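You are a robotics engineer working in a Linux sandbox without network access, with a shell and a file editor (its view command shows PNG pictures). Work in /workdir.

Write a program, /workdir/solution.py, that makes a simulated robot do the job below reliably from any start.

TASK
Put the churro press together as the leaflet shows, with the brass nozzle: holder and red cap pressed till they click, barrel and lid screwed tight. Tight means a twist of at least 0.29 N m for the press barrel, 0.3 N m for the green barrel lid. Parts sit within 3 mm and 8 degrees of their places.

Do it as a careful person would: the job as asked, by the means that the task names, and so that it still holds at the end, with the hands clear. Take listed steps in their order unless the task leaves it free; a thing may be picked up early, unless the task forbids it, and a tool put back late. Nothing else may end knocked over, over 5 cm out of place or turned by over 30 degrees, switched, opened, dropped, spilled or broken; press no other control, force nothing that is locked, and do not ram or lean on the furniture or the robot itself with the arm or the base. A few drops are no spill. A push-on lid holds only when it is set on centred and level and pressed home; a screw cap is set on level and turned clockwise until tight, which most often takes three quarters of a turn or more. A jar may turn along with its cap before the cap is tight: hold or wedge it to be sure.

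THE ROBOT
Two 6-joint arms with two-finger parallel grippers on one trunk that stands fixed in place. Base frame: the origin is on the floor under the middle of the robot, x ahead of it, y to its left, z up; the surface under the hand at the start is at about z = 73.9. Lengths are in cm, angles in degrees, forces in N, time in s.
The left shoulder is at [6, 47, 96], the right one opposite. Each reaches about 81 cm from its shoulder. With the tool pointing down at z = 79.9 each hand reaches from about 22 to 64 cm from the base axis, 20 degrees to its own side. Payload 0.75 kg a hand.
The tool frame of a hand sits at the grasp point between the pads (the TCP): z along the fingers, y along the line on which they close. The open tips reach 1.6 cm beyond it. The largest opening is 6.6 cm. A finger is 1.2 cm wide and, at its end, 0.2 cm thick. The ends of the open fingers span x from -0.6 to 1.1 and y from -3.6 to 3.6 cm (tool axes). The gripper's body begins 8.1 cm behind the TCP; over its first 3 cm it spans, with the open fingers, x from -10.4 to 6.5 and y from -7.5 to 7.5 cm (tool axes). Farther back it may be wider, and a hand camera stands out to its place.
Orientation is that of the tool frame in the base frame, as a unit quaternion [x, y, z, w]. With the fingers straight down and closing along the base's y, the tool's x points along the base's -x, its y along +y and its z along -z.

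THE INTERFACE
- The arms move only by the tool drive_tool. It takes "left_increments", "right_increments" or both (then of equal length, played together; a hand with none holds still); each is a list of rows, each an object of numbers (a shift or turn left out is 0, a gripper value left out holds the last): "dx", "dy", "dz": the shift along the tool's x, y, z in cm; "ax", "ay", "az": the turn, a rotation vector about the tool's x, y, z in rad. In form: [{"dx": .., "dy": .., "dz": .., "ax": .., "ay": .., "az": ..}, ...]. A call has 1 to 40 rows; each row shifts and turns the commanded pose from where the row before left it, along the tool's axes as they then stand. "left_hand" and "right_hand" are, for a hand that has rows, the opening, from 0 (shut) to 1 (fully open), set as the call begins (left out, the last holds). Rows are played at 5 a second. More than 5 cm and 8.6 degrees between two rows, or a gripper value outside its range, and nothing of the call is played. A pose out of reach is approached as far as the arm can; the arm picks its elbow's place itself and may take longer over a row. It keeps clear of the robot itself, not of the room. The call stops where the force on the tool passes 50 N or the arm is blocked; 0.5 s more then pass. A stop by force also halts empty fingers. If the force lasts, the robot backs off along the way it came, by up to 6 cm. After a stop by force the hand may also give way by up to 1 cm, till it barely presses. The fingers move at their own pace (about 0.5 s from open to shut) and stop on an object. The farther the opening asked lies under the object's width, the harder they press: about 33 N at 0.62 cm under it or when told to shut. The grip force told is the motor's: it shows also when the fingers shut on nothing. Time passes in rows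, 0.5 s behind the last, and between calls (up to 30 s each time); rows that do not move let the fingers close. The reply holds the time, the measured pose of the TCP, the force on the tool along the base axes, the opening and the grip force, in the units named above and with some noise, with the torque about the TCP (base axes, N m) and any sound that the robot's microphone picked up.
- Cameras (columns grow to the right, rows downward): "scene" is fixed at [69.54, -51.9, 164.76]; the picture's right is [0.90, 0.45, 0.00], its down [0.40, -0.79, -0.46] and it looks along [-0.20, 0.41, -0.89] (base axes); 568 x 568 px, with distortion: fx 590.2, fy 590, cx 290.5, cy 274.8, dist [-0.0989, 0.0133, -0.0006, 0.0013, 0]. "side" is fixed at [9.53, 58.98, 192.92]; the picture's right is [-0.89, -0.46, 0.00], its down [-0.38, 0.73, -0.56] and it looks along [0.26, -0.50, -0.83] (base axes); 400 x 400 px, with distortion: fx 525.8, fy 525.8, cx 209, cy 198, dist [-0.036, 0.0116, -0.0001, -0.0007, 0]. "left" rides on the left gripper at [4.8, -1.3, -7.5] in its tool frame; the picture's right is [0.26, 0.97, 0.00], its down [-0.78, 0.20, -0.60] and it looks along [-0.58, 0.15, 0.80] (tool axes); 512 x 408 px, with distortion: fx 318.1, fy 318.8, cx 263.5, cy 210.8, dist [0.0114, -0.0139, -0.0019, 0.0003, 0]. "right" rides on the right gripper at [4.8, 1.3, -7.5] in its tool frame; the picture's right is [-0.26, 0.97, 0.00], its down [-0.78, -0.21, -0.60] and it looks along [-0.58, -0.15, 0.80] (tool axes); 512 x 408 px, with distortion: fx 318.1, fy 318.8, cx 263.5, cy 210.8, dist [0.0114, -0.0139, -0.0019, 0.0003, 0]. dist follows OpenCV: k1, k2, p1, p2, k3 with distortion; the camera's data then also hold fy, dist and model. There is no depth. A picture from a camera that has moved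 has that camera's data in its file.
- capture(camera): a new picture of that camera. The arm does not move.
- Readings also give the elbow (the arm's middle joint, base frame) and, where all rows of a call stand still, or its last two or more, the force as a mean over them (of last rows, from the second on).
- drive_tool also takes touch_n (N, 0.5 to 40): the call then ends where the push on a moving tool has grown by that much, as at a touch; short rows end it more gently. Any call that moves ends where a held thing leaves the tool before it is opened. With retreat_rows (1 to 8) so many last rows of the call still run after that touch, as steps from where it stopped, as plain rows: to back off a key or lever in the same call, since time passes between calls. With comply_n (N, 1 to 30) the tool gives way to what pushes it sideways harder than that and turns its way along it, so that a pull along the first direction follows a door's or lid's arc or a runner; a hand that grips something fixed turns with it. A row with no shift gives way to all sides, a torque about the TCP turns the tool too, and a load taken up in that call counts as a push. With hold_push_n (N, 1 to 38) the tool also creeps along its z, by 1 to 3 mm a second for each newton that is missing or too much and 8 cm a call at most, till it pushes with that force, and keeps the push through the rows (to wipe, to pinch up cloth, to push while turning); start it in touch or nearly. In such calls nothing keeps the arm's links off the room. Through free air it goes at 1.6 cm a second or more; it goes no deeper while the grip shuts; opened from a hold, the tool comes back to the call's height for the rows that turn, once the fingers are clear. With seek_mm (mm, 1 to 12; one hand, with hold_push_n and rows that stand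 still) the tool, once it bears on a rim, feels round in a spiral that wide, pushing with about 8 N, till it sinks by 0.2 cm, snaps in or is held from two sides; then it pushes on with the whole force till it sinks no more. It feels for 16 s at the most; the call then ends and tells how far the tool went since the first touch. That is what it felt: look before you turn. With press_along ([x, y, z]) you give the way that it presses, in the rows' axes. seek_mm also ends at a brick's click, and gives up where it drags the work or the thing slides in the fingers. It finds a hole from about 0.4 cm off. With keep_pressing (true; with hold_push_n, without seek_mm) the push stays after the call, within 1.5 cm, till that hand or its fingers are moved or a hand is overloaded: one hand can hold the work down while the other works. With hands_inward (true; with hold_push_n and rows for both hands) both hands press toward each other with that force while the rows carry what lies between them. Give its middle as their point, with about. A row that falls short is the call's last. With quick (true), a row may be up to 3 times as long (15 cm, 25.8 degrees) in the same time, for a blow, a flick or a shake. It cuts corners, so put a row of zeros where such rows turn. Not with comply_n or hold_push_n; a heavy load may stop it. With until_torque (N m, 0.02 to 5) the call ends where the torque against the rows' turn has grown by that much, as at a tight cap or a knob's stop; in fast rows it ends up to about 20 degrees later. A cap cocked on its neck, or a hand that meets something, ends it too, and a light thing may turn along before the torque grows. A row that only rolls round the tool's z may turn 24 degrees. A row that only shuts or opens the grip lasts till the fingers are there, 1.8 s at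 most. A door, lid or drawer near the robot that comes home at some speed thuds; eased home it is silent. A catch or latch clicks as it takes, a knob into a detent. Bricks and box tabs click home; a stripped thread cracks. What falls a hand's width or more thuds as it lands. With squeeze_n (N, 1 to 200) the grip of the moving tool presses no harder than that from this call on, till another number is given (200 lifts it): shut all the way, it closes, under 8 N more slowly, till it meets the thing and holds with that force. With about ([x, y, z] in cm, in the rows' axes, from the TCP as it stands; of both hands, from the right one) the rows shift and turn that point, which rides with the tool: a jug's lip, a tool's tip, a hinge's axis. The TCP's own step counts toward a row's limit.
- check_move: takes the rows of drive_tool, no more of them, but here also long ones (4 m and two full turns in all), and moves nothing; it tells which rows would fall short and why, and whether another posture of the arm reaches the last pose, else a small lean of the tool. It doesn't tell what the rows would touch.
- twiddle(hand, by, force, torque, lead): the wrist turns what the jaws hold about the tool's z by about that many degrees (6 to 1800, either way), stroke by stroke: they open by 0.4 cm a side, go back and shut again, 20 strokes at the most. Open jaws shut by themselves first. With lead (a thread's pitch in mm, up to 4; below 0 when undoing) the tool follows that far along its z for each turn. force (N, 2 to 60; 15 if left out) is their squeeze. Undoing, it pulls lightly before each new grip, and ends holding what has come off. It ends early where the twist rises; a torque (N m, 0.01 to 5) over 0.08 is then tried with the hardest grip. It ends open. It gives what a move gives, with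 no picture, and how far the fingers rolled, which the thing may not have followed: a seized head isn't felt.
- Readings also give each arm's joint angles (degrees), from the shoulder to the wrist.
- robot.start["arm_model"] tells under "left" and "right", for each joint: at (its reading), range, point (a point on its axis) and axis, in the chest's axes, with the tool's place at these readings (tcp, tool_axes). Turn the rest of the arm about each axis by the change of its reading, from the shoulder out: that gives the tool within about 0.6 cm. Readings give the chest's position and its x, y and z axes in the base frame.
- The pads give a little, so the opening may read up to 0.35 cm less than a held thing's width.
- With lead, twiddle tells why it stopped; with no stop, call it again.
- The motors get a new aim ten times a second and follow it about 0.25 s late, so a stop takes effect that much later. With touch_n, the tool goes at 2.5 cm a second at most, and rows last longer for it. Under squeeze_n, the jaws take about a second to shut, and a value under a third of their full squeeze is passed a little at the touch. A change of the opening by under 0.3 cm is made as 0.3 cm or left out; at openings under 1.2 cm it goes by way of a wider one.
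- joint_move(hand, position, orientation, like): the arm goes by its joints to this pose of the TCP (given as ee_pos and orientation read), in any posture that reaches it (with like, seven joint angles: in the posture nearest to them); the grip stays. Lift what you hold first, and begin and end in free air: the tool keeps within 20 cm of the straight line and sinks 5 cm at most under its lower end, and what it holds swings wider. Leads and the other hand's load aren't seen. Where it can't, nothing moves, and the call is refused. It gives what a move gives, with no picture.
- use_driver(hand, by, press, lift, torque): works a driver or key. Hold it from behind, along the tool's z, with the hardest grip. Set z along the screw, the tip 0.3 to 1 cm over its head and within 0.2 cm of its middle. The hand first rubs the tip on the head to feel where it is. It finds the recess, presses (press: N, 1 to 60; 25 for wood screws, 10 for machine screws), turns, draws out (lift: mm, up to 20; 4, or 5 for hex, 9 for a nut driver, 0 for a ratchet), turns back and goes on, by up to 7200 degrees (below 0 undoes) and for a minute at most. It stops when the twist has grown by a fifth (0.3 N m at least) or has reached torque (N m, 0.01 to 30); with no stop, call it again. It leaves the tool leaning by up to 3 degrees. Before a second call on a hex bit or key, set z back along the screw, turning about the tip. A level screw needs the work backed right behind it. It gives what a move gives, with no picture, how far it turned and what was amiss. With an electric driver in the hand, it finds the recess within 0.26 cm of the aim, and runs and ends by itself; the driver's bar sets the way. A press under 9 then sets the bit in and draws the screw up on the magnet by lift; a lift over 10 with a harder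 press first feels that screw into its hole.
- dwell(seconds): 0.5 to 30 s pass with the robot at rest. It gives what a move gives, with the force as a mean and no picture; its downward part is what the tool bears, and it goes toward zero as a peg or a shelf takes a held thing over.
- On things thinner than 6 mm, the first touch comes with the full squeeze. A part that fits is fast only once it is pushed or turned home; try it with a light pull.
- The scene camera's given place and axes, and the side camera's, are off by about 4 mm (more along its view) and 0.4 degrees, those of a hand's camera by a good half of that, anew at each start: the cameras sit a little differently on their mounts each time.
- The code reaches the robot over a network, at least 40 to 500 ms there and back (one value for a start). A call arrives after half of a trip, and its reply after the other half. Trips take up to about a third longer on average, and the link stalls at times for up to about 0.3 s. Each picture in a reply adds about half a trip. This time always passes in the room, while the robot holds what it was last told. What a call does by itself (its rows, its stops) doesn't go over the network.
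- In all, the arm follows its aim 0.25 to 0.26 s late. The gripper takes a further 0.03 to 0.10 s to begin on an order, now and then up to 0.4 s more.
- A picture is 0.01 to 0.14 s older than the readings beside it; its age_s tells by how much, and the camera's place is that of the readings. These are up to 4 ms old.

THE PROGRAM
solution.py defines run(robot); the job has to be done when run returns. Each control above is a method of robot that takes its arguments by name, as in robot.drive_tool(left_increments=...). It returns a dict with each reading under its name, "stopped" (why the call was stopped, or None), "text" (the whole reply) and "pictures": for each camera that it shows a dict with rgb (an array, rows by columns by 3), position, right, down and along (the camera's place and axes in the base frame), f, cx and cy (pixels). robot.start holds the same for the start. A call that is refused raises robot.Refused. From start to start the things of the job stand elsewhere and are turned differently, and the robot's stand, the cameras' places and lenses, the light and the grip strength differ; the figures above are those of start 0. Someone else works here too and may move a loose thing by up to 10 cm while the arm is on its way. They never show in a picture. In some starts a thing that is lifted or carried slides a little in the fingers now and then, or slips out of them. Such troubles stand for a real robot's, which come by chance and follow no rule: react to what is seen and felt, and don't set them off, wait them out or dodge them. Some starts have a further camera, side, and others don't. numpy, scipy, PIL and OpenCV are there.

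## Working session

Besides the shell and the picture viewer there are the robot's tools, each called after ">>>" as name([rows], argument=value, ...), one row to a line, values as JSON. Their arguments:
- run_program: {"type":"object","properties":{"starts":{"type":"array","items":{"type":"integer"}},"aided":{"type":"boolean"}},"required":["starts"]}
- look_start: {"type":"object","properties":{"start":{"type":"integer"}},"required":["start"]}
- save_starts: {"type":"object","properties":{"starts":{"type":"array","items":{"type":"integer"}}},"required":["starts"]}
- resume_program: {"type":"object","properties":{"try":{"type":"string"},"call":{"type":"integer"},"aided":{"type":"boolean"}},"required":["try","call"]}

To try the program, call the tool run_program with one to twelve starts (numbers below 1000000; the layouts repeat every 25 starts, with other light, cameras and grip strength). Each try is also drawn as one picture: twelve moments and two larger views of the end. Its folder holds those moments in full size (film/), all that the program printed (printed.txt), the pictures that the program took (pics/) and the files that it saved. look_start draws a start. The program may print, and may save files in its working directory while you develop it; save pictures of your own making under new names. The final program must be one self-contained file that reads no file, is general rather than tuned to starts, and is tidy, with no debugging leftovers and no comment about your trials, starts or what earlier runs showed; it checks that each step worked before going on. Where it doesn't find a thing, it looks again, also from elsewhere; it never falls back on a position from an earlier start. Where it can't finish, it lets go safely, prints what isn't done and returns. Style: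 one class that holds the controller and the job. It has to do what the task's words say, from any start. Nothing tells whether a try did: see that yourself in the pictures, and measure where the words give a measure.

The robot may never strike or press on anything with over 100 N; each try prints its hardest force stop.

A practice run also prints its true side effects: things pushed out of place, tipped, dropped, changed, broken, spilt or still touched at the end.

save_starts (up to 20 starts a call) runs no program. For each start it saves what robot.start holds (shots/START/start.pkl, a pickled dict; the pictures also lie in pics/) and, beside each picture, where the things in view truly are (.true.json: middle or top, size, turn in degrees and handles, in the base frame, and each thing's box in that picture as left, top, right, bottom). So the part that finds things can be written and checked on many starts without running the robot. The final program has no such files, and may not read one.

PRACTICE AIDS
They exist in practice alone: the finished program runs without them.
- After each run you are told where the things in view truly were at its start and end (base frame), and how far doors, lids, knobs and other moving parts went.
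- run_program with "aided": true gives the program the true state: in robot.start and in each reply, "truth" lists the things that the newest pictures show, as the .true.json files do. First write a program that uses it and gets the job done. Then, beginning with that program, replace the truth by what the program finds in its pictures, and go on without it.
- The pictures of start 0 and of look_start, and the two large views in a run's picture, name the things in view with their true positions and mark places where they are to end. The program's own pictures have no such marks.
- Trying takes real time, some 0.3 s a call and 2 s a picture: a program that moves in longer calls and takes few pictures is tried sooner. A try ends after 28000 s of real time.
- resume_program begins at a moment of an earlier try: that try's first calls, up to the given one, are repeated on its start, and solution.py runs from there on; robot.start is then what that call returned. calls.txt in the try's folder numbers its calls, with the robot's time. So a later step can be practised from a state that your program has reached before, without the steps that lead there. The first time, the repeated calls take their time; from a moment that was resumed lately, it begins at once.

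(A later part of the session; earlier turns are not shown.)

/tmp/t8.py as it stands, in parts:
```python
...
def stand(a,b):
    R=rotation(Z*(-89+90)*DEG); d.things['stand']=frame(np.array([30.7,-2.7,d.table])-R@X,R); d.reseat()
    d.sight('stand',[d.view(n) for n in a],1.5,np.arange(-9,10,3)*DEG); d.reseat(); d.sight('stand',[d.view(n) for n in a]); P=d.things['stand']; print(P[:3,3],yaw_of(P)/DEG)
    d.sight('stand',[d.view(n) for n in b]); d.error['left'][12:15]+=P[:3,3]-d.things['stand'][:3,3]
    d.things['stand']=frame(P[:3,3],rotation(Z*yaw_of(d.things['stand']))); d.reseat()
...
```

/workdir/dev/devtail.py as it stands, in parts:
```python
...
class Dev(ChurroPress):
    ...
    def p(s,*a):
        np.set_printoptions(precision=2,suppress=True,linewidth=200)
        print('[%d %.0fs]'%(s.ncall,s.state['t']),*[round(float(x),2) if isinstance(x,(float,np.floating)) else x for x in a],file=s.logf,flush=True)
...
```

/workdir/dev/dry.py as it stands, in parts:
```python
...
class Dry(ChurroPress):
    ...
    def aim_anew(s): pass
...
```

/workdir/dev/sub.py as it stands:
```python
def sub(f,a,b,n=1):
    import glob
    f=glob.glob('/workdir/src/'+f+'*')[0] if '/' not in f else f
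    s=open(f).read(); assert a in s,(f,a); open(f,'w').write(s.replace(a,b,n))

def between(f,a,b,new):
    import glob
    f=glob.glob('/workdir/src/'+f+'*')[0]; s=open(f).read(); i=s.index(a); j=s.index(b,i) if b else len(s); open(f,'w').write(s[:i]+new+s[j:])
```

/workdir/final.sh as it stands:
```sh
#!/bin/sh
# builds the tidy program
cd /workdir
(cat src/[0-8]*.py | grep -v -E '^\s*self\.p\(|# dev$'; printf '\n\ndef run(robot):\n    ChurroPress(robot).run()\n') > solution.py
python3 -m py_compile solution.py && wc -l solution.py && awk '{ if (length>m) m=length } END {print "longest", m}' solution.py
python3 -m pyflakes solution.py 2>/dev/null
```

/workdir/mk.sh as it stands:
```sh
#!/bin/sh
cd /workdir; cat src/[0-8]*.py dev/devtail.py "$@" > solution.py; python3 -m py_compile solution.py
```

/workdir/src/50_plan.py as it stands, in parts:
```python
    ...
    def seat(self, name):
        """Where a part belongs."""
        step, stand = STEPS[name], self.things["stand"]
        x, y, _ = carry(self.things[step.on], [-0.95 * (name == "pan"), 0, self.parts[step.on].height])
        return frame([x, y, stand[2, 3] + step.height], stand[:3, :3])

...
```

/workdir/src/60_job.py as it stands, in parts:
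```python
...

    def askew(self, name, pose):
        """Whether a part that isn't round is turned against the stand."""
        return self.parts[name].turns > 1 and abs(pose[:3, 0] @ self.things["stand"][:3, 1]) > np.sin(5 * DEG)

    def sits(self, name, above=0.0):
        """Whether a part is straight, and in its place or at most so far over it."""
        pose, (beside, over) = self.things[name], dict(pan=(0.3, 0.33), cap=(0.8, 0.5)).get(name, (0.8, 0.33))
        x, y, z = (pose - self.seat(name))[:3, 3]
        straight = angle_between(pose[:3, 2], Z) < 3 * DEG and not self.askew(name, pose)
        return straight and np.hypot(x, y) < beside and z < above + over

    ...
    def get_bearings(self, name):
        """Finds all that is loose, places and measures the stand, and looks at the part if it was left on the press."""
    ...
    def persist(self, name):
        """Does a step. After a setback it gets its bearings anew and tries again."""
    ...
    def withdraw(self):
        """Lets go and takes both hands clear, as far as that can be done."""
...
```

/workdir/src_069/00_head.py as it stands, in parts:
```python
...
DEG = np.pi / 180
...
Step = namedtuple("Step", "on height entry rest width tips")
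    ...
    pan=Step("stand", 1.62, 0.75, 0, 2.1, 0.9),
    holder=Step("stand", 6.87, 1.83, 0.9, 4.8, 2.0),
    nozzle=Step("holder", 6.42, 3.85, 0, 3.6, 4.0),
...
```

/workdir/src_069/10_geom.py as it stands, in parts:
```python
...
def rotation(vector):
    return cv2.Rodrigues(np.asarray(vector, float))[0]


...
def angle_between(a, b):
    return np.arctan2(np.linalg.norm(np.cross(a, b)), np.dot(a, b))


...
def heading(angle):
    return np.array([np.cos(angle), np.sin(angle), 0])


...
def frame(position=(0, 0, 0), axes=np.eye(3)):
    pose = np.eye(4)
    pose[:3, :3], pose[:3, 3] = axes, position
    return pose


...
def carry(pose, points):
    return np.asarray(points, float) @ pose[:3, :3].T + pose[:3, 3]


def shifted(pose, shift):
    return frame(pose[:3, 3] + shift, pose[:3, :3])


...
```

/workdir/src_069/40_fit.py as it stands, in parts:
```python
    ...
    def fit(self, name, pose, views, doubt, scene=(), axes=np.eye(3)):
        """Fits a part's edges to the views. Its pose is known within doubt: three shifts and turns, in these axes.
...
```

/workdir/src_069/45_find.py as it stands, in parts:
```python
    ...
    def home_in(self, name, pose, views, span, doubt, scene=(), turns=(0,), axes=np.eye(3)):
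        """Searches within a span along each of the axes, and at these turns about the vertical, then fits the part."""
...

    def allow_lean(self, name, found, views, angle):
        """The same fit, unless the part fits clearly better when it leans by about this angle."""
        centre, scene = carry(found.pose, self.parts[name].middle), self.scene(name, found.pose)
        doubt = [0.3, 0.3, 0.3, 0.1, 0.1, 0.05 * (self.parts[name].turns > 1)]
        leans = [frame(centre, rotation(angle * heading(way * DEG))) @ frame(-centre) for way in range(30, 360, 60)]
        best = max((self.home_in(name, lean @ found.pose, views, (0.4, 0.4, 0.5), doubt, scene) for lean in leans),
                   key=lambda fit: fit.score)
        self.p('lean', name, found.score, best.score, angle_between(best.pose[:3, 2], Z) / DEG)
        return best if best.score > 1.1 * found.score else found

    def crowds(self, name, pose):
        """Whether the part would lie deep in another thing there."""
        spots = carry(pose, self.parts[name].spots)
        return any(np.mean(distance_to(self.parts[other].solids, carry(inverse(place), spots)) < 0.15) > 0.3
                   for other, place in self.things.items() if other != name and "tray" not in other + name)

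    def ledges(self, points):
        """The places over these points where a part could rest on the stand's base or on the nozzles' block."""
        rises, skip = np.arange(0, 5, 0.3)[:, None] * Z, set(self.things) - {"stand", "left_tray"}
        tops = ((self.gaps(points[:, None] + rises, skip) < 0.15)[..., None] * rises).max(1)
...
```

```bash
cd /workdir && cat > /tmp/ed.py <<'EOF'
exec(open('/workdir/dev/sub.py').read())
between('45','    def allow_lean(','    def crowds(','''    def allow_lean(self, name, found, views, angle):
        """The same fit of a part on the press, unless the part fits clearly better when it leans by about this angle.
        While it fits poorly, ever larger leans are tried."""
        part, pose, scene = self.parts[name], found.pose, self.scene(name, found.pose)
        doubt = [0.3, 0.3, 0.3, 0.1, 0.1, 0.05 * (part.turns > 1)]
        for times in (1, 2, 3, 4):
            centre, ways = carry(pose, part.middle), np.arange(30, 390, 60 / times) * DEG
            leans = [frame(centre, rotation(times * angle * heading(way))) @ frame(-centre) for way in ways]
            best = max((self.home_in(name, lean @ pose, views, (0.4, 0.4, 0.5), doubt, scene) for lean in leans),
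                       key=lambda fit: fit.score)
            self.p('lean', name, found.score, best.score, angle_between(best.pose[:3, 2], Z) / DEG)
            if best.score > 1.1 * found.score:
                found = self.home_in(name, best.pose, views, (0, 0, 0), doubt, scene)
            if found.score > 0.5:
                break
            pose = shifted(self.seat(name), 0.8 * Z)
        return found

''')
sub('00','holder=Step("stand", 6.87, 1.83, 0.9,','holder=Step("stand", 6.87, 1.83, 0.7,')
between('60','    def askew(','    def sits(','''    def askew(self, name, pose):
        """Whether a part leans too far to be pressed straight or, if it isn't round, is turned against the stand."""
        turned = self.parts[name].turns > 1 and abs(pose[:3, 0] @ self.things["stand"][:3, 1]) > np.sin(5 * DEG)
        return turned or angle_between(pose[:3, 2], Z) > (25 if name == "seal" else 9) * DEG

''')
EOF
python /tmp/ed.py; cat > dev/x_t.py <<'EOF'
def experiment(d):
    d.aim_anew(); d.done=['pan']; d.things={n:frame([29.2,-2.7,73.8+z]) for n,z in(('stand',0),('pan',1.6),('holder',7.5))}
    d.get_bearings('holder'); d.persist('holder'); d.done.append('holder'); d.withdraw()
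EOF
./mk.sh dev/x_t.py
```

```text
(no output)
```

>>> resume_program(try="071_start201", call=251, aided=true)

```text
start 201: the program ran to its end; ended at 886 s after 206 calls; force stops 0; side effects: none; picture: runs/074_start201/film.png
truly, at the start (base frame, cm): green press stand middle [49.7, 19.0, 78.1], turned -78.0 degrees; drip pan middle [49.1, 49.1, 75.8], turned -85.0 degrees; brass star nozzle middle [54.0, 31.9, 76.8], turned 97.0 degrees; red seal ring middle [41.1, 43.3, 74.8], turned -85.0 degrees; plunger middle [59.6, -7.8, 81.2], turned -127.0 degrees; wooden palm disc middle [56.2, -17.0, 75.2], turned -36.0 degrees; nozzle holder middle [43.6, 3.1, 76.1], turned 6.0 degrees; press barrel middle [56.1, 2.7, 80.1], turned -86.0 degrees; green barrel lid middle [48.0, -7.3, 75.4], turned -25.0 degrees; red end cap middle [44.2, -14.5, 75.2], turned -109.0 degrees; plain steel nozzle middle [45.5, 35.4, 76.9], turned -85.0 degrees; nozzle tray middle [48.0, 42.1, 76.1], turned -85.0 degrees; plunger tray middle [51.4, -7.2, 74.4], turned -86.0 degrees; churro press leaflet middle [75.9, 24.7, 87.0], turned -89.0 degrees
truly, at the end (base frame, cm): green press stand middle [30.2, -2.7, 78.1], turned -87.0 degrees; drip pan middle [26.4, -2.7, 76.8], turned -88.0 degrees; brass star nozzle middle [54.0, 31.9, 76.8], turned 97.0 degrees; red seal ring middle [41.1, 43.3, 74.8], turned -85.0 degrees; plunger middle [59.6, -7.8, 81.2], turned -127.0 degrees; wooden palm disc middle [56.2, -17.0, 75.2], turned -36.0 degrees; nozzle holder middle [29.2, -2.7, 82.3], turned -89.0 degrees; press barrel middle [56.1, 2.7, 80.1], turned -86.0 degrees; green barrel lid middle [48.0, -7.3, 75.4], turned -25.0 degrees; red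 end cap middle [44.2, -14.5, 75.2], turned -109.0 degrees; plain steel nozzle middle [45.5, 35.4, 76.9], turned -85.0 degrees; nozzle tray middle [48.0, 42.1, 76.1], turned -85.0 degrees
```

```bash
cd /workdir && ./final.sh; grep -v -E "find |place " runs/074_start201/dev.txt | cut -c1-190
```

```text
1689 solution.py
longest 120
[103 685s] sight seal 0.81 0.77 0.89 [ 0.05 -0.02 -0.  ] ('off', array([ 0.75, -0.05,  0.01]), 'tilt', 0, 0)
[110 704s] sight stand 0.57 0.49 0.6 [-0.    0.03  0.05] ('off', array([ 0.53, -0.08, -0.04]), 'tilt', 0, 0)
[117 720s] sight stand 0.54 0.49 0.63 [-0.01  0.14  0.08] ('off', array([0.53, 0.07, 0.04]), 'tilt', 0, 0)
[124 736s] lean holder 0.2 0.25 13.6
[124 736s] lean holder 0.29 0.31 22.47
[124 736s] lean holder 0.29 0.44 37.83
[124 736s] lean holder 0.49 0.49 39.79
[124 736s] inspect holder 3 0.49 0.56 [1.27 0.27 0.58] [35.89  7.69] ('true', array([0.21, 0.14, 7.85]), 1.0, 41)
[130 763s] sight stand 0.57 0.5 0.6 [-0.02 -0.   -0.  ] ('off', array([ 0.52, -0.09, -0.05]), 'tilt', 0, 0)
[137 779s] sight stand 0.58 0.52 0.63 [ 0.01 -0.01 -0.02] ('off', array([ 0.54, -0.08, -0.07]), 'tilt', 0, 0)
[137 779s] CHECKPOINT holder
[145 791s] sight holder 0.58 0.4 0.8 [ 0.01  0.06 -0.22] ('off', array([ 0.56, -0.09, -0.28]), 'tilt', 40, 41)
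[145 791s] TAKE holder right 30.0 6.6 2.28
[147 794s] sight holder 0.57 0.49 0.88 [ 0.02 -0.01  0.01] ('off', array([ 0.58, -0.1 , -0.27]), 'tilt', 40, 41)
[153 803s] width 4.75 33.3 [-0.07  0.01  0.01]
[155 805s] load holder 0.63 0.65 [-0.01 -0.02 -0.09] [-0.22  1.12 -1.08] ('off', array([ 0.66, -0.11, -0.29]), 'tilt', 41, 41)
[158 810s] load holder 0.6 0.6 [ 0.1   0.01 -0.01] [-0.14  0.28 -0.63] ('off', array([ 0.77, -0.02, -0.04]), 'tilt', 1, 0)
[158 810s] lineup 0.46 193 [0.02 0.03]
[166 818s] lower 0.07 believed [0.12 0.04 7.64] [-0.13 -0.09] [ 0.3 -0.6  6.3] ('true', array([-0.1 ,  0.06,  7.65]), -2.0, 1)
[177 836s] lean holder 0.54 0.56 1.9
[177 836s] inspect holder 3 0.54 0.59 [-0.1  -0.09  0.83] [-0.44 -0.4 ] ('true', array([-0.1 ,  0.06,  7.65]), -2.0, 1)
[194 860s]    >> drive_tool {} ['heard: snap']
[194 860s] push right 28 [-0.03 -0.02 -0.08] [ 1.   2.1 22.8] [-0.1  -0.13  0.1 ]
[203 876s] lean holder 0.62 0.62 0.93
[203 876s] inspect holder 3 0.62 0.62 [-0.04 -0.01 -0.02] [-0.65  0.84] ('true', array([0.  , 0.05, 6.85]), -2.0, 0)
```

```bash
cd /workdir && cp solution.py final_v4.py; ls runs/071_start216/pics/*.png | sed 's/.*\///' | sort -n | sed -n '22,62p' | tr '\n' ' '
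```

```text
054_right.png 058_left.png 097_left.png 101_right.png 118_left.png 121_left.png 123_left.png 125_left.png 128_left.png 130_left.png 132_left.png 134_left.png 137_left.png 140_right.png 142_right.png 145_right.png 147_right.png 149_right.png 151_right.png 154_right.png 156_right.png 158_right.png 162_left.png 179_left.png 182_right.png 215_right.png 217_right.png 219_right.png 221_right.png 225_left.png 227_left.png 229_left.png 233_left.png 235_right.png 236_left.png 248_left.png 250_right.png 251_left.png 271_left.png 273_left.png 275_left.png 
```

>>> run_program(starts=[226,205,217,221,211])

```text
start 226: the program ran to its end; ended at 1533 s after 1009 calls; force stops 0; side effects: none; picture: runs/075_start226/film.png
truly, at the start (base frame, cm): green press stand middle [49.7, 19.0, 78.1], turned -78.0 degrees; drip pan middle [49.1, 49.1, 75.8], turned -85.0 degrees; brass star nozzle middle [54.1, 32.0, 76.9], turned 97.0 degrees; red seal ring middle [41.1, 43.3, 74.8], turned -85.0 degrees; plunger middle [59.6, -7.8, 81.2], turned -127.0 degrees; wooden palm disc middle [56.2, -17.0, 75.2], turned -36.0 degrees; nozzle holder middle [43.6, 3.1, 76.1], turned 6.0 degrees; press barrel middle [56.1, 2.7, 80.1], turned -86.0 degrees; green barrel lid middle [48.0, -7.3, 75.4], turned -25.0 degrees; red end cap middle [44.2, -14.5, 75.2], turned -109.0 degrees; plunger tray middle [51.4, -7.2, 74.4], turned -86.0 degrees; plain steel nozzle middle [45.5, 35.4, 76.9], turned -85.0 degrees
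truly, at the end (base frame, cm): green press stand middle [30.1, -2.1, 78.1], turned -85.0 degrees; drip pan middle [26.3, -2.4, 76.8], turned -85.0 degrees; brass star nozzle middle [29.0, -2.2, 82.5], turned 26.0 degrees; plunger middle [29.0, -2.2, 91.7], turned -96.0 degrees; wooden palm disc middle [29.0, -2.2, 96.8], turned -15.0 degrees; nozzle holder middle [29.1, -2.2, 82.3], turned -86.0 degrees; press barrel middle [29.1, -2.2, 88.5], turned 111.0 degrees; green barrel lid middle [29.1, -2.2, 94.1], turned -13.0 degrees; red end cap middle [29.0, -2.2, 98.5], turned -74.0 degrees; plain steel nozzle middle [45.5, 35.4, 76.9], turned -85.0 degrees; nozzle tray middle [48.0, 42.1, 76.1], turned -85.0 degrees
truly, parts that move: front door knob turns from 0 (shut) to 55 (open) degrees: -0 at the start, -0 to -0 on the way, -0 at the end
The barrel is screwed tight with 0.42 N m.
The lid is screwed tight with 0.74 N m.

start 205: the program ran to its end; ended at 1616 s after 979 calls; force stops 0; side effects: none; picture: runs/075_start205/film.png
truly, at the start (base frame, cm): green press stand middle [55.0, -1.7, 78.7], turned -87.0 degrees; drip pan middle [50.9, 30.0, 76.4], turned -91.0 degrees; brass star nozzle middle [40.5, 13.1, 77.3], turned -24.0 degrees; red seal ring middle [42.4, 25.0, 75.4], turned -91.0 degrees; plunger middle [61.5, -24.4, 81.8], turned -84.0 degrees; wooden palm disc middle [64.0, -32.5, 75.8], turned 164.0 degrees; nozzle holder middle [50.5, -18.4, 76.7], turned 34.0 degrees; press barrel middle [60.6, -15.5, 80.7], turned -84.0 degrees; green barrel lid middle [53.5, -37.0, 76.0], turned 88.0 degrees; red end cap middle [42.6, -25.5, 75.2], turned -167.0 degrees; plain steel nozzle middle [46.1, 16.7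, 77.5], turned -91.0 degrees; nozzle tray middle [49.2, 23.2, 76.7], turned -91.0 degrees; plunger tray middle [56.1, -25.5, 75.0], turned -84.0 degrees
truly, at the end (base frame, cm): green press stand middle [30.2, -2.0, 78.7], turned -92.0 degrees; drip pan middle [26.4, -1.8, 77.4], turned -93.0 degrees; brass star nozzle middle [29.1, -2.0, 83.1], turned -57.0 degrees; red seal ring middle [29.1, -2.1, 85.0], turned -82.0 degrees; plunger middle [29.2, -2.0, 92.3], turned -43.0 degrees; wooden palm disc middle [29.1, -2.0, 97.4], turned -162.0 degrees; nozzle holder middle [29.2, -2.0, 82.9], turned 87.0 degrees; press barrel middle [29.2, -2.0, 89.1], turned 178.0 degrees; green barrel lid middle [29.2, -2.0, 94.7], turned 153.0 degrees; red end cap middle [29.2, -2.0, 99.1], turned -140.0 degrees; plain steel nozzle middle [46.1, 16.7, 77.5], turned -91.0 degrees; nozzle tray middle [49.2, 23.2, 76.7], turned -91.0 degrees; plunger tray middle [56.1, -25.6, 75.0], turned -84.0 degrees; small teal t-shirt middle [57.7, 50.3, 78.2], its own corners (two of the hem, then the upper outer ends) [[51.1, 49.5, 74.9], [55.7, 50.3, 74.9], [61.9, 41.8, 75.6], [52.4, 54.8, 74.9]], the middle of its top edge [67.0, 49.1, 74.9], 18% lying open; white washing tub middle [57.6, 49.6, 76.9], turned -84.0 degrees
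truly, parts that move: front door latch bolt slides from 0 (shut) to 13 (open) mm: -0 at the start, -0 to -0 on the way, -0 at the end
The barrel is screwed tight with 0.83 N m.
The lid is screwed tight with 0.80 N m.

start 217: the program ran to its end; ended at 1701 s after 932 calls; force stops 0; side effects: none; picture: runs/075_start217/film.png
truly, at the start (base frame, cm): green press stand middle [48.7, 6.1, 79.0], turned -84.0 degrees; drip pan middle [49.6, 37.4, 76.7], turned -91.0 degrees; brass star nozzle middle [54.0, 18.9, 77.6], turned -155.0 degrees; red seal ring middle [41.0, 32.4, 75.7], turned -91.0 degrees; plunger middle [56.3, -17.9, 82.1], turned -79.0 degrees; wooden palm disc middle [56.4, -26.3, 76.1], turned -31.0 degrees; nozzle holder middle [45.1, -9.8, 77.0], turned 89.0 degrees; press barrel middle [56.4, -11.0, 78.0], turned -141.0 degrees; green barrel lid middle [45.6, -20.0, 76.3], turned -79.0 degrees; red end cap middle [39.9, -26.3, 75.5], turned 89.0 degrees; plain steel nozzle middle [44.7, 24.2, 77.8], turned -91.0 degrees; plunger tray middle [51.1, -19.4, 75.3], turned -79.0 degrees; nozzle tray middle [47.8, 30.6, 77.0], turned -91.0 degrees
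truly, at the end (base frame, cm): green press stand middle [29.4, -0.6, 79.0], turned -92.0 degrees; drip pan middle [25.6, -0.4, 77.7], turned -92.0 degrees; brass star nozzle middle [28.5, -0.6, 83.4], turned -158.0 degrees; red seal ring middle [28.4, -0.6, 85.3], turned -32.0 degrees; plunger middle [28.4, -0.5, 92.6], turned -50.0 degrees; wooden palm disc middle [28.4, -0.5, 97.7], turned 10.0 degrees; nozzle holder middle [28.4, -0.6, 83.2], turned 87.0 degrees; press barrel middle [28.4, -0.6, 89.4], turned 156.0 degrees; green barrel lid middle [28.4, -0.6, 95.0], turned -58.0 degrees; red end cap middle [28.4, -0.5, 99.4], turned 148.0 degrees; plain steel nozzle middle [44.7, 24.2, 77.8], turned -91.0 degrees; nozzle tray middle [47.8, 30.6, 77.0], turned -91.0 degrees; plunger tray middle [51.1, -19.4, 75.3], turned -79.0 degrees
truly, parts that move: front door latch bolt slides from 0 (shut) to 13 (open) mm: -0 at the start, -0 to -0 on the way, -0 at the end
The barrel is screwed tight with 0.73 N m.
The lid is screwed tight with 0.55 N m.

start 221: the program ran to its end; ended at 1760 s after 881 calls; force stops 0; side effects: none; picture: runs/075_start221/film.png
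truly, at the start (base frame, cm): green press stand middle [54.2, 2.9, 79.2], turned -94.0 degrees; drip pan middle [52.0, 35.8, 76.9], turned -90.0 degrees; brass star nozzle middle [38.0, 17.3, 77.2], turned 141.0 degrees; red seal ring middle [43.5, 30.7, 75.9], turned -90.0 degrees; plunger middle [52.7, -21.5, 82.3], turned 93.0 degrees; wooden palm disc middle [55.2, -30.8, 76.3], turned -131.0 degrees; nozzle holder middle [44.7, -11.0, 77.2], turned -90.0 degrees; press barrel middle [56.0, -14.4, 78.2], turned -56.0 degrees; green barrel lid middle [43.8, -21.7, 76.5], turned -7.0 degrees; red end cap middle [37.8, -33.8, 75.7], turned -171.0 degrees; plain steel nozzle middle [47.3, 22.5, 78.0], turned -90.0 degrees; nozzle tray middle [50.3, 29.0, 77.2], turned -90.0 degrees; plunger tray middle [50.2, -20.5, 75.5], turned -90.0 degrees
truly, at the end (base frame, cm): green press stand middle [29.6, -2.2, 79.2], turned -89.0 degrees; drip pan middle [25.7, -2.2, 77.9], turned -90.0 degrees; brass star nozzle middle [28.5, -2.3, 83.6], turned 112.0 degrees; red seal ring middle [28.6, -2.3, 85.5], turned -78.0 degrees; plunger middle [28.6, -2.3, 92.8], turned 125.0 degrees; wooden palm disc middle [28.6, -2.3, 97.9], turned -145.0 degrees; nozzle holder middle [28.6, -2.3, 83.4], turned -90.0 degrees; press barrel middle [28.6, -2.3, 89.6], turned 142.0 degrees; green barrel lid middle [28.6, -2.3, 95.2], turned 3.0 degrees; red end cap middle [28.6, -2.3, 99.6], turned -126.0 degrees; plain steel nozzle middle [47.3, 22.5, 78.0], turned -90.0 degrees; nozzle tray middle [50.3, 29.0, 77.2], turned -90.0 degrees; plunger tray middle [50.2, -20.5, 75.5], turned -90.0 degrees; red napkin middle [59.0, -49.0, 77.4], its own corners [[50.7, -42.6, 75.0], [51.4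, -53.1, 75.0], [58.9, -58.6, 72.7], [70.0, -41.4, 75.0]], 29% lying open
truly, parts that move: front door knob turns from 0 (shut) to 55 (open) degrees: -0 at the start, -0 to -0 on the way, -0 at the end
The barrel is screwed tight with 0.76 N m.
The lid is screwed tight with 0.72 N m.

start 211: the program ran to its end; ended at 1506 s after 913 calls; force stops 0; side effects: none; picture: runs/075_start211/film.png
truly, at the start (base frame, cm): green press stand middle [52.3, 3.4, 79.3], turned -92.0 degrees; drip pan middle [56.0, 35.1, 77.0], turned -92.0 degrees; brass star nozzle middle [43.7, 13.9, 77.3], turned 87.0 degrees; red seal ring middle [47.3, 30.3, 76.0], turned -92.0 degrees; plunger middle [60.1, -19.5, 82.4], turned 179.0 degrees; wooden palm disc middle [50.8, -29.5, 76.4], turned 164.0 degrees; nozzle holder middle [45.9, -10.0, 77.3], turned -11.0 degrees; press barrel middle [58.5, -11.7, 81.3], turned -92.0 degrees; green barrel lid middle [47.2, -20.4, 76.6], turned -92.0 degrees; red end cap middle [43.6, -27.4, 76.4], turned 57.0 degrees; plain steel nozzle middle [50.9, 22.0, 78.1], turned -92.0 degrees; nozzle tray middle [54.1, 28.4, 77.3], turned -92.0 degrees; plunger tray middle [52.7, -21.1, 75.6], turned -92.0 degrees
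truly, at the end (base frame, cm): green press stand middle [30.3, -2.9, 79.3], turned -98.0 degrees; drip pan middle [26.4, -2.3, 78.0], turned -99.0 degrees; brass star nozzle middle [29.3, -2.8, 83.7], turned 63.0 degrees; plunger middle [29.3, -2.7, 92.9], turned -158.0 degrees; wooden palm disc middle [29.3, -2.7, 98.0], turned -153.0 degrees; nozzle holder middle [29.3, -2.8, 83.5], turned -100.0 degrees; press barrel middle [29.3, -2.8, 89.7], turned 166.0 degrees; green barrel lid middle [29.3, -2.8, 95.3], turned -77.0 degrees; red end cap middle [29.3, -2.7, 99.7], turned 124.0 degrees; plain steel nozzle middle [50.9, 22.0, 78.1], turned -92.0 degrees; nozzle tray middle [54.1, 28.4, 77.3], turned -92.0 degrees; plunger tray middle [52.7, -21.1, 75.6], turned -92.0 degrees
The barrel is screwed tight with 0.55 N m.
The lid is screwed tight with 0.63 N m.
```

```bash
cd /workdir && cmp solution.py final_v4.py && wc -l solution.py && ls runs | tail -8
```

```text
1689 solution.py
072_start201
073_start201
074_start201
075_start205
075_start211
075_start217
075_start221
075_start226
```

>>> run_program(starts=[202,228,235,223,212])

```text
start 202: the program ran to its end; ended at 1633 s after 889 calls; force stops 0; side effects: none; picture: runs/076_start202/film.png
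truly, at the start (base frame, cm): green press stand middle [41.2, 2.3, 77.6], turned -82.0 degrees; drip pan middle [53.5, 35.3, 75.3], turned -88.0 degrees; brass star nozzle middle [60.3, 18.0, 76.3], turned 53.0 degrees; red seal ring middle [45.2, 29.9, 74.3], turned -88.0 degrees; plunger middle [61.3, -18.6, 80.7], turned 125.0 degrees; wooden palm disc middle [59.8, -29.6, 74.7], turned -88.0 degrees; nozzle holder middle [48.1, -11.7, 75.6], turned -88.0 degrees; press barrel middle [59.1, -11.3, 79.6], turned -88.0 degrees; green barrel lid middle [47.2, -23.7, 74.9], turned -110.0 degrees; red end cap middle [41.9, -33.7, 74.1], turned -155.0 degrees; plain steel nozzle middle [49.3, 21.8, 76.4], turned -88.0 degrees; nozzle tray middle [52.0, 28.4, 75.6], turned -88.0 degrees; plunger tray middle [53.9, -21.0, 73.9], turned -88.0 degrees
truly, at the end (base frame, cm): green press stand middle [30.8, -3.0, 77.6], turned -91.0 degrees; drip pan middle [27.1, -2.9, 76.3], turned -91.0 degrees; brass star nozzle middle [29.9, -3.1, 82.0], turned -66.0 degrees; red seal ring middle [29.8, -3.0, 83.9], turned -92.0 degrees; plunger middle [29.9, -3.0, 91.2], turned 156.0 degrees; wooden palm disc middle [29.9, -3.0, 96.3], turned -47.0 degrees; nozzle holder middle [29.8, -3.0, 81.8], turned -92.0 degrees; press barrel middle [29.8, -3.0, 88.0], turned 178.0 degrees; green barrel lid middle [29.9, -3.0, 93.6], turned -85.0 degrees; red end cap middle [29.9, -3.0, 98.0], turned -99.0 degrees; plain steel nozzle middle [49.3, 21.8, 76.4], turned -88.0 degrees; nozzle tray middle [52.0, 28.4, 75.6], turned -88.0 degrees; plunger tray middle [53.9, -21.0, 73.9], turned -88.0 degrees
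truly, parts that move: front door knob turns from 0 (shut) to 55 (open) degrees: -0 at the start, -0 to -0 on the way, -0 at the end
The barrel is screwed tight with 0.77 N m.
The lid is screwed tight with 0.73 N m.

start 228: the program ran to its end; ended at 1975 s after 1041 calls; force stops 0; side effects: none; picture: runs/076_start228/film.png
truly, at the start (base frame, cm): green press stand middle [55.1, -0.7, 78.6], turned 78.0 degrees; drip pan middle [57.0, 29.9, 76.3], turned -93.0 degrees; brass star nozzle middle [59.7, 16.5, 77.4], turned -93.0 degrees; red seal ring middle [48.2, 25.2, 75.3], turned -93.0 degrees; plunger middle [57.5, -22.3, 81.7], turned 91.0 degrees; wooden palm disc middle [55.3, -35.7, 75.7], turned 62.0 degrees; nozzle holder middle [45.1, -15.8, 76.6], turned -111.0 degrees; press barrel middle [57.9, -15.1, 77.8], turned -31.0 degrees; green barrel lid middle [47.1, -28.2, 75.9], turned 4.0 degrees; red end cap middle [40.1, -30.4, 75.1], turned -127.0 degrees; plain steel nozzle middle [51.7, 16.9, 77.4], turned -93.0 degrees; plunger tray middle [52.7, -26.2, 74.9], turned -92.0 degrees; nozzle tray middle [55.0, 23.2, 76.6], turned -93.0 degrees
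truly, at the end (base frame, cm): green press stand middle [30.4, -2.5, 78.6], turned 90.0 degrees; drip pan middle [34.2, -2.6, 77.3], turned 90.0 degrees; brass star nozzle middle [31.5, -2.5, 83.0], turned -122.0 degrees; red seal ring middle [31.4, -2.5, 84.9], turned -83.0 degrees; plunger middle [31.4, -2.5, 92.2], turned 121.0 degrees; wooden palm disc middle [31.4, -2.6, 97.3], turned 110.0 degrees; nozzle holder middle [31.4, -2.5, 82.8], turned -92.0 degrees; press barrel middle [31.4, -2.5, 89.0], turned 150.0 degrees; green barrel lid middle [31.4, -2.5, 94.6], turned 28.0 degrees; red end cap middle [31.4, -2.5, 99.0], turned -126.0 degrees; plunger tray middle [52.7, -26.2, 74.9], turned -92.0 degrees; plain steel nozzle middle [51.7, 16.9, 77.4], turned -93.0 degrees; nozzle tray middle [55.0, 23.2, 76.6], turned -93.0 degrees
Setback with the holder: the holder doesn't sit in its place.
The barrel is screwed tight with 0.82 N m.
The lid is screwed tight with 0.75 N m.

start 235: the program ran to its end; ended at 1966 s after 1056 calls; force stops 0; side effects: none; picture: runs/076_start235/film.png
truly, at the start (base frame, cm): green press stand middle [51.3, 0.9, 79.1], turned -85.0 degrees; drip pan middle [53.0, 31.8, 76.8], turned -98.0 degrees; brass star nozzle middle [40.1, 20.0, 77.7], turned -78.0 degrees; red seal ring middle [43.9, 28.0, 75.8], turned -98.0 degrees; plunger middle [55.9, -25.8, 82.2], turned 47.0 degrees; wooden palm disc middle [50.3, -33.9, 76.2], turned 165.0 degrees; nozzle holder middle [44.9, -12.6, 77.1], turned 64.0 degrees; press barrel middle [53.4, -15.7, 78.1], turned -48.0 degrees; green barrel lid middle [44.0, -23.0, 76.4], turned -97.0 degrees; red end cap middle [40.5, -29.8, 76.2], turned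 129.0 degrees; plain steel nozzle middle [46.4, 19.3, 77.9], turned -98.0 degrees; plunger tray middle [49.4, -24.2, 75.4], turned -97.0 degrees; nozzle tray middle [50.3, 25.3, 77.1], turned -98.0 degrees; red napkin middle [55.7, -52.9, 77.3], its own corners [[47.8, -46.1, 74.9], [47.9, -56.6, 74.9], [55.0, -62.5, 72.6], [67.1, -46.0, 74.9]], 29% lying open
truly, at the end (base frame, cm): green press stand middle [30.9, -2.7, 79.1], turned -89.0 degrees; drip pan middle [27.0, -2.7, 77.8], turned -90.0 degrees; brass star nozzle middle [29.9, -2.7, 83.5], turned -107.0 degrees; red seal ring middle [29.9, -2.7, 85.4], turned -68.0 degrees; plunger middle [29.9, -2.7, 92.7], turned 77.0 degrees; wooden palm disc middle [29.9, -2.6, 97.8], turned -172.0 degrees; nozzle holder middle [29.9, -2.7, 83.3], turned 90.0 degrees; press barrel middle [29.9, -2.7, 89.5], turned 176.0 degrees; green barrel lid middle [29.9, -2.7, 95.1], turned -74.0 degrees; red end cap middle [29.9, -2.7, 99.5], turned -171.0 degrees; plain steel nozzle middle [46.4, 19.3, 77.9], turned -98.0 degrees; plunger tray middle [49.4, -24.1, 75.4], turned -97.0 degrees; nozzle tray middle [50.3, 25.3, 77.1], turned -98.0 degrees; red napkin middle [55.7, -52.9, 77.3], its own corners [[47.8, -46.1, 74.9], [47.9, -56.6, 74.9], [55.0, -62.5, 72.6], [67.1, -46.0, 74.9]], 29% lying open
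truly, parts that move: front door knob turns from 0 (shut) to 55 (open) degrees: -0 at the start, -0 to -0 on the way, -0 at the end
Setback with the pan: the stand isn't where it was.
Setback with the holder: the right arm stopped in row 8 (right hand): the held thing left the tool; the commanded pose is now the measured one.
The barrel is screwed tight with 0.51 N m.
The lid is screwed tight with 0.90 N m.

start 223: the program ran to its end; ended at 2041 s after 981 calls; force stops 0; side effects: none; picture: runs/076_start223/film.png
truly, at the start (base frame, cm): green press stand middle [51.8, 6.9, 77.4], turned -93.0 degrees; drip pan middle [52.2, 37.3, 75.1], turned -88.0 degrees; brass star nozzle middle [60.3, 26.2, 76.1], turned -37.0 degrees; red seal ring middle [43.9, 31.9, 74.1], turned -88.0 degrees; plunger middle [56.9, -18.1, 80.5], turned 168.0 degrees; wooden palm disc middle [61.6, -26.0, 74.5], turned 85.0 degrees; nozzle holder middle [49.8, -10.7, 75.4], turned -8.0 degrees; press barrel middle [59.3, -9.6, 79.4], turned -87.0 degrees; green barrel lid middle [48.7, -19.0, 74.7], turned -87.0 degrees; red end cap middle [41.4, -28.3, 73.9], turned -61.0 degrees; plunger tray middle [54.2, -19.3, 73.7], turned -87.0 degrees; plain steel nozzle middle [47.9, 23.8, 76.2], turned -88.0 degrees; nozzle tray middle [50.7, 30.4, 75.4], turned -88.0 degrees
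truly, at the end (base frame, cm): green press stand middle [30.6, -2.9, 77.4], turned -92.0 degrees; drip pan middle [26.7, -2.9, 76.1], turned -92.0 degrees; brass star nozzle middle [29.6, -2.9, 81.8], turned -86.0 degrees; red seal ring middle [29.6, -2.9, 83.7], turned 55.0 degrees; plunger middle [29.6, -2.8, 91.0], turned -164.0 degrees; wooden palm disc middle [29.6, -2.8, 96.1], turned 136.0 degrees; nozzle holder middle [29.6, -2.9, 81.6], turned 87.0 degrees; press barrel middle [29.6, -2.9, 87.8], turned 165.0 degrees; green barrel lid middle [29.6, -2.9, 93.4], turned -79.0 degrees; red end cap middle [29.6, -2.8, 97.8], turned -30.0 degrees; plain steel nozzle middle [47.9, 23.8, 76.2], turned -88.0 degrees; nozzle tray middle [50.7, 30.4, 75.4], turned -88.0 degrees; plunger tray middle [54.2, -19.3, 73.7], turned -87.0 degrees
truly, parts that move: front door latch bolt slides from 0 (shut) to 13 (open) mm: -0 at the start, -0 to -0 on the way, -0 at the end
The barrel is screwed tight with 0.78 N m.
Setback with the lid: the right arm stopped in row 8 (right hand): the held thing left the tool; the commanded pose is now the measured one.
The lid is screwed tight with 0.56 N m.

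start 212: the program ran to its end; ended at 1463 s after 953 calls; force stops 0; side effects: none; picture: runs/076_start212/film.png
truly, at the start (base frame, cm): green press stand middle [50.8, 2.5, 78.9], turned -87.0 degrees; drip pan middle [51.3, 35.3, 76.5], turned -87.0 degrees; brass star nozzle middle [54.6, 14.0, 76.9], turned 8.0 degrees; red seal ring middle [43.0, 29.9, 75.6], turned -87.0 degrees; plunger middle [53.2, -18.6, 82.0], turned -170.0 degrees; wooden palm disc middle [56.3, -29.3, 75.9], turned -46.0 degrees; nozzle holder middle [45.1, -10.3, 76.8], turned -163.0 degrees; press barrel middle [57.2, -11.2, 80.9], turned -87.0 degrees; green barrel lid middle [46.6, -27.7, 76.2], turned -161.0 degrees; red end cap middle [39.0, -16.3, 75.3], turned -9.0 degrees; plunger tray middle [52.1, -21.0, 75.1], turned -87.0 degrees; plain steel nozzle middle [47.2, 21.8, 77.7], turned -87.0 degrees; nozzle tray middle [49.9, 28.5, 76.8], turned -87.0 degrees
truly, at the end (base frame, cm): green press stand middle [30.9, -2.5, 78.9], turned -89.0 degrees; drip pan middle [27.1, -2.6, 77.5], turned -90.0 degrees; brass star nozzle middle [29.9, -2.6, 83.3], turned -24.0 degrees; red seal ring middle [29.9, -2.7, 85.2], turned -44.0 degrees; plunger middle [29.9, -2.6, 92.5], turned -138.0 degrees; wooden palm disc middle [29.9, -2.6, 97.5], turned -48.0 degrees; nozzle holder middle [29.9, -2.6, 83.0], turned -90.0 degrees; press barrel middle [29.9, -2.6, 89.2], turned 179.0 degrees; green barrel lid middle [29.9, -2.6, 94.8], turned -134.0 degrees; red end cap middle [29.9, -2.6, 99.2], turned 109.0 degrees; plain steel nozzle middle [47.2, 21.8, 77.7], turned -87.0 degrees; nozzle tray middle [49.9, 28.5, 76.8], turned -87.0 degrees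; plunger tray middle [52.1, -21.0, 75.1], turned -87.0 degrees
The barrel is screwed tight with 0.76 N m.
The lid is screwed tight with 0.62 N m.
```

View /workdir/runs/076_start228/film.png

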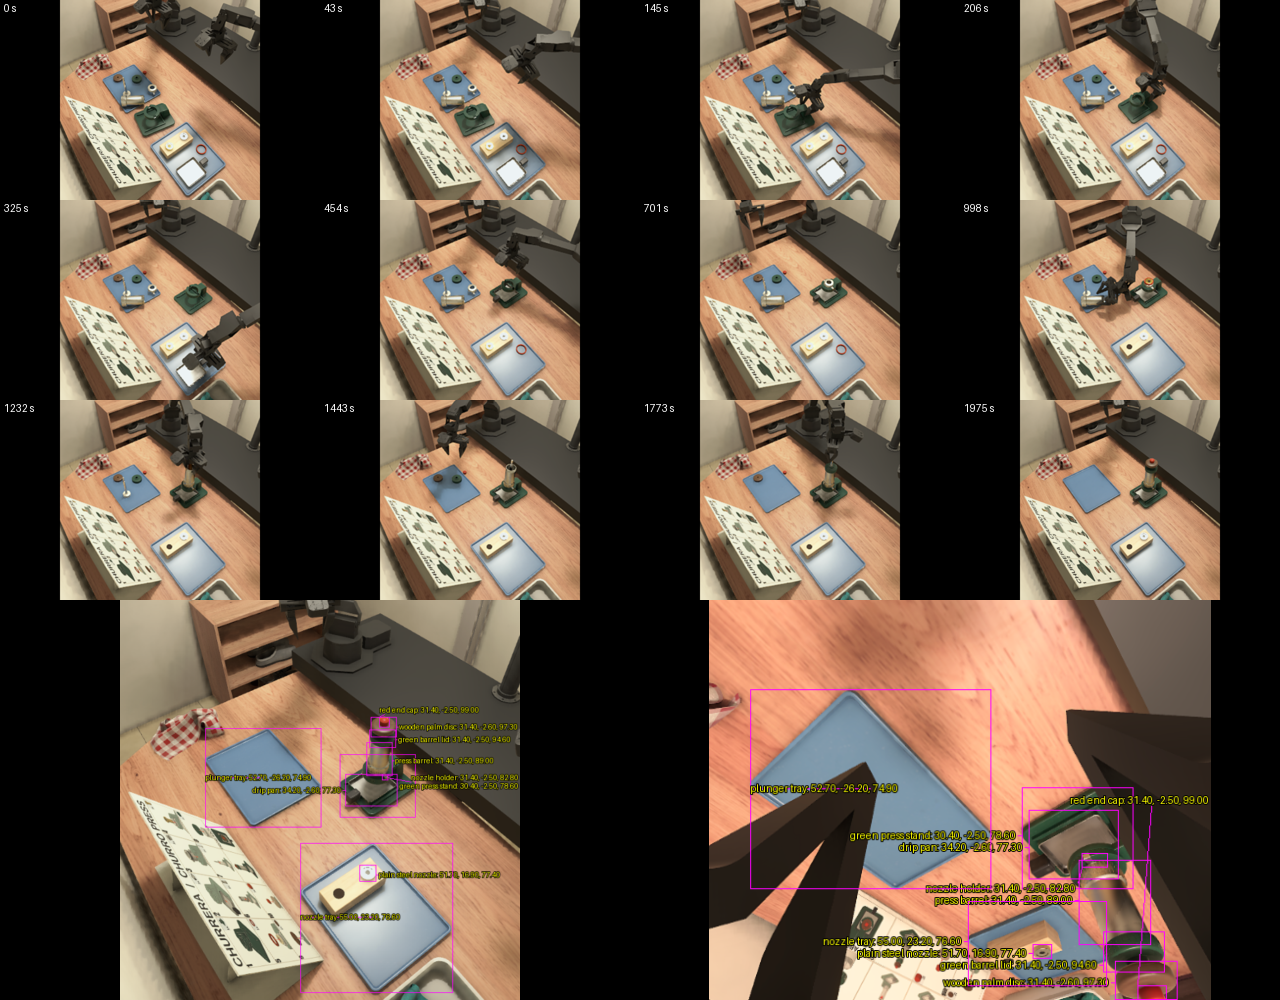

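View /workdir/runs/076_start235/film.png

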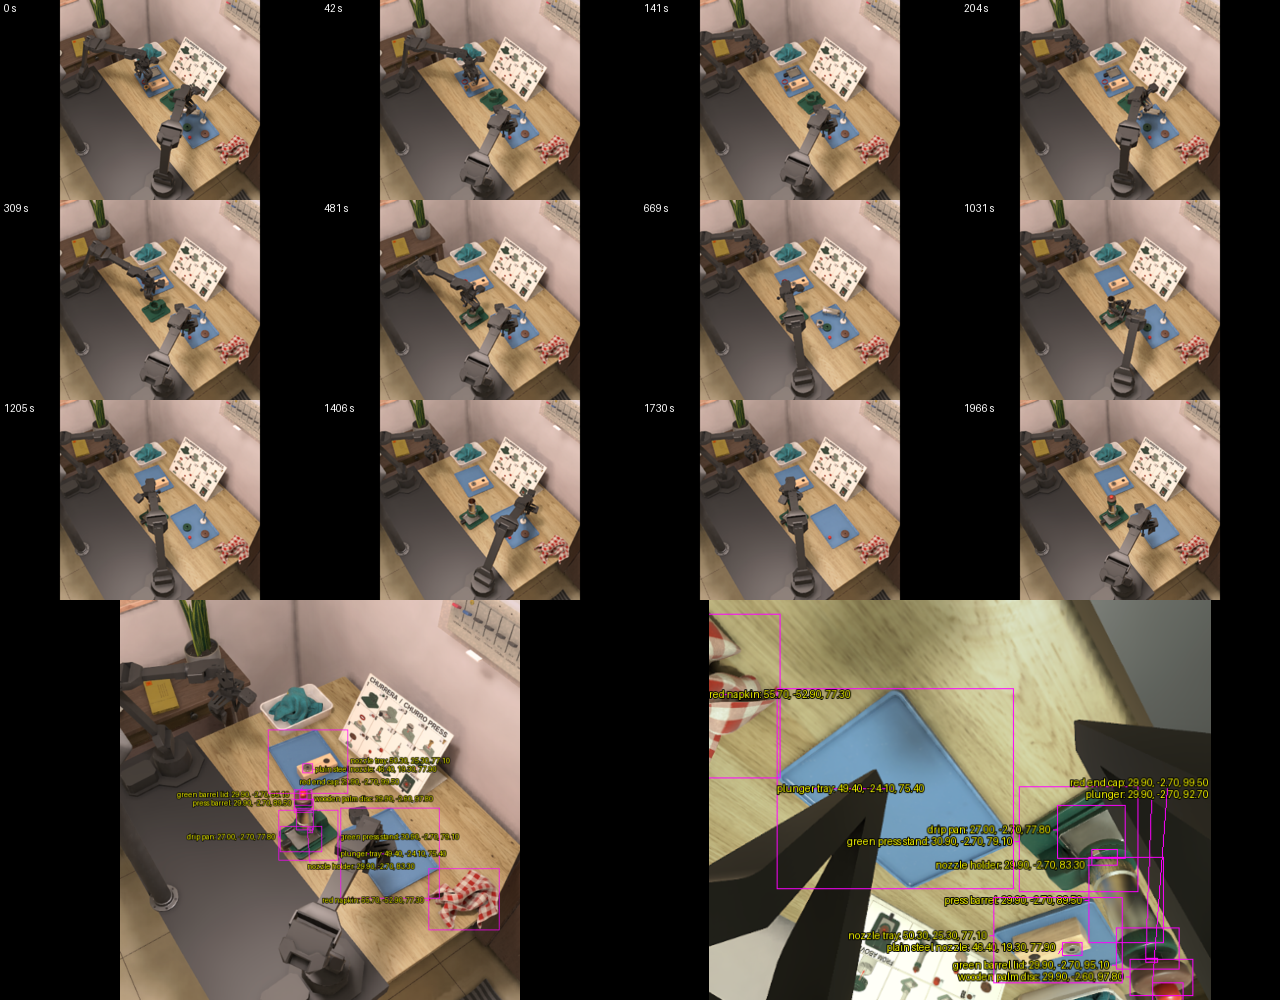

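```bash
cd /workdir && for r in runs/075_* runs/076_*; do echo "== $r"; cat $r/printed.txt; grep -o -i -E "click[a-z]*|thud[a-z]*|crack[a-z]*" $r/calls.txt | sort | uniq -c; done; head -5 runs/076_start228/calls.txt; ls runs/076_start228; cat dev/sheet.py
```

```text
== runs/075_start205
The barrel is screwed tight with 0.83 N m.
The lid is screwed tight with 0.80 N m.
== runs/075_start211
The barrel is screwed tight with 0.55 N m.
The lid is screwed tight with 0.63 N m.
== runs/075_start217
The barrel is screwed tight with 0.73 N m.
The lid is screwed tight with 0.55 N m.
== runs/075_start221
The barrel is screwed tight with 0.76 N m.
The lid is screwed tight with 0.72 N m.
== runs/075_start226
The barrel is screwed tight with 0.42 N m.
The lid is screwed tight with 0.74 N m.
== runs/076_start202
The barrel is screwed tight with 0.77 N m.
The lid is screwed tight with 0.73 N m.
== runs/076_start212
The barrel is screwed tight with 0.76 N m.
The lid is screwed tight with 0.62 N m.
== runs/076_start223
The barrel is screwed tight with 0.78 N m.
Setback with the lid: the right arm stopped in row 8 (right hand): the held thing left the tool; the commanded pose is now the measured one.
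The lid is screwed tight with 0.56 N m.
== runs/076_start228
Setback with the holder: the holder doesn't sit in its place.
The barrel is screwed tight with 0.82 N m.
The lid is screwed tight with 0.75 N m.
== runs/076_start235
Setback with the pan: the stand isn't where it was.
Setback with the holder: the right arm stopped in row 8 (right hand): the held thing left the tool; the commanded pose is now the measured one.
The barrel is screwed tight with 0.51 N m.
The lid is screwed tight with 0.90 N m.
1 1.6 s joint_move
2 2.6 s joint_move
3 4.0 s drive_tool
4 5.4 s drive_tool
5 9.0 s drive_tool
calls.txt
film
film.png
pics
printed.txt
solution.py
import sys,glob,cv2,numpy as np
run=glob.glob(f'/workdir/runs/{sys.argv[1]}')[0]; cols=int(sys.argv[2]); ims=[]
for n in sys.argv[3:]:
    f=[x for x in glob.glob(f'{run}/pics/{int(n):03d}_*.png')][0]; im=cv2.imread(f); cv2.putText(im,f.split('/')[-1],(5,18),0,0.6,(0,255,255),2); ims.append(im)
while len(ims)%cols: ims.append(ims[0]*0)
cv2.imwrite('/workdir/pics/a.png',np.vstack([np.hstack(ims[i:i+cols]) for i in range(0,len(ims),cols)]))
```

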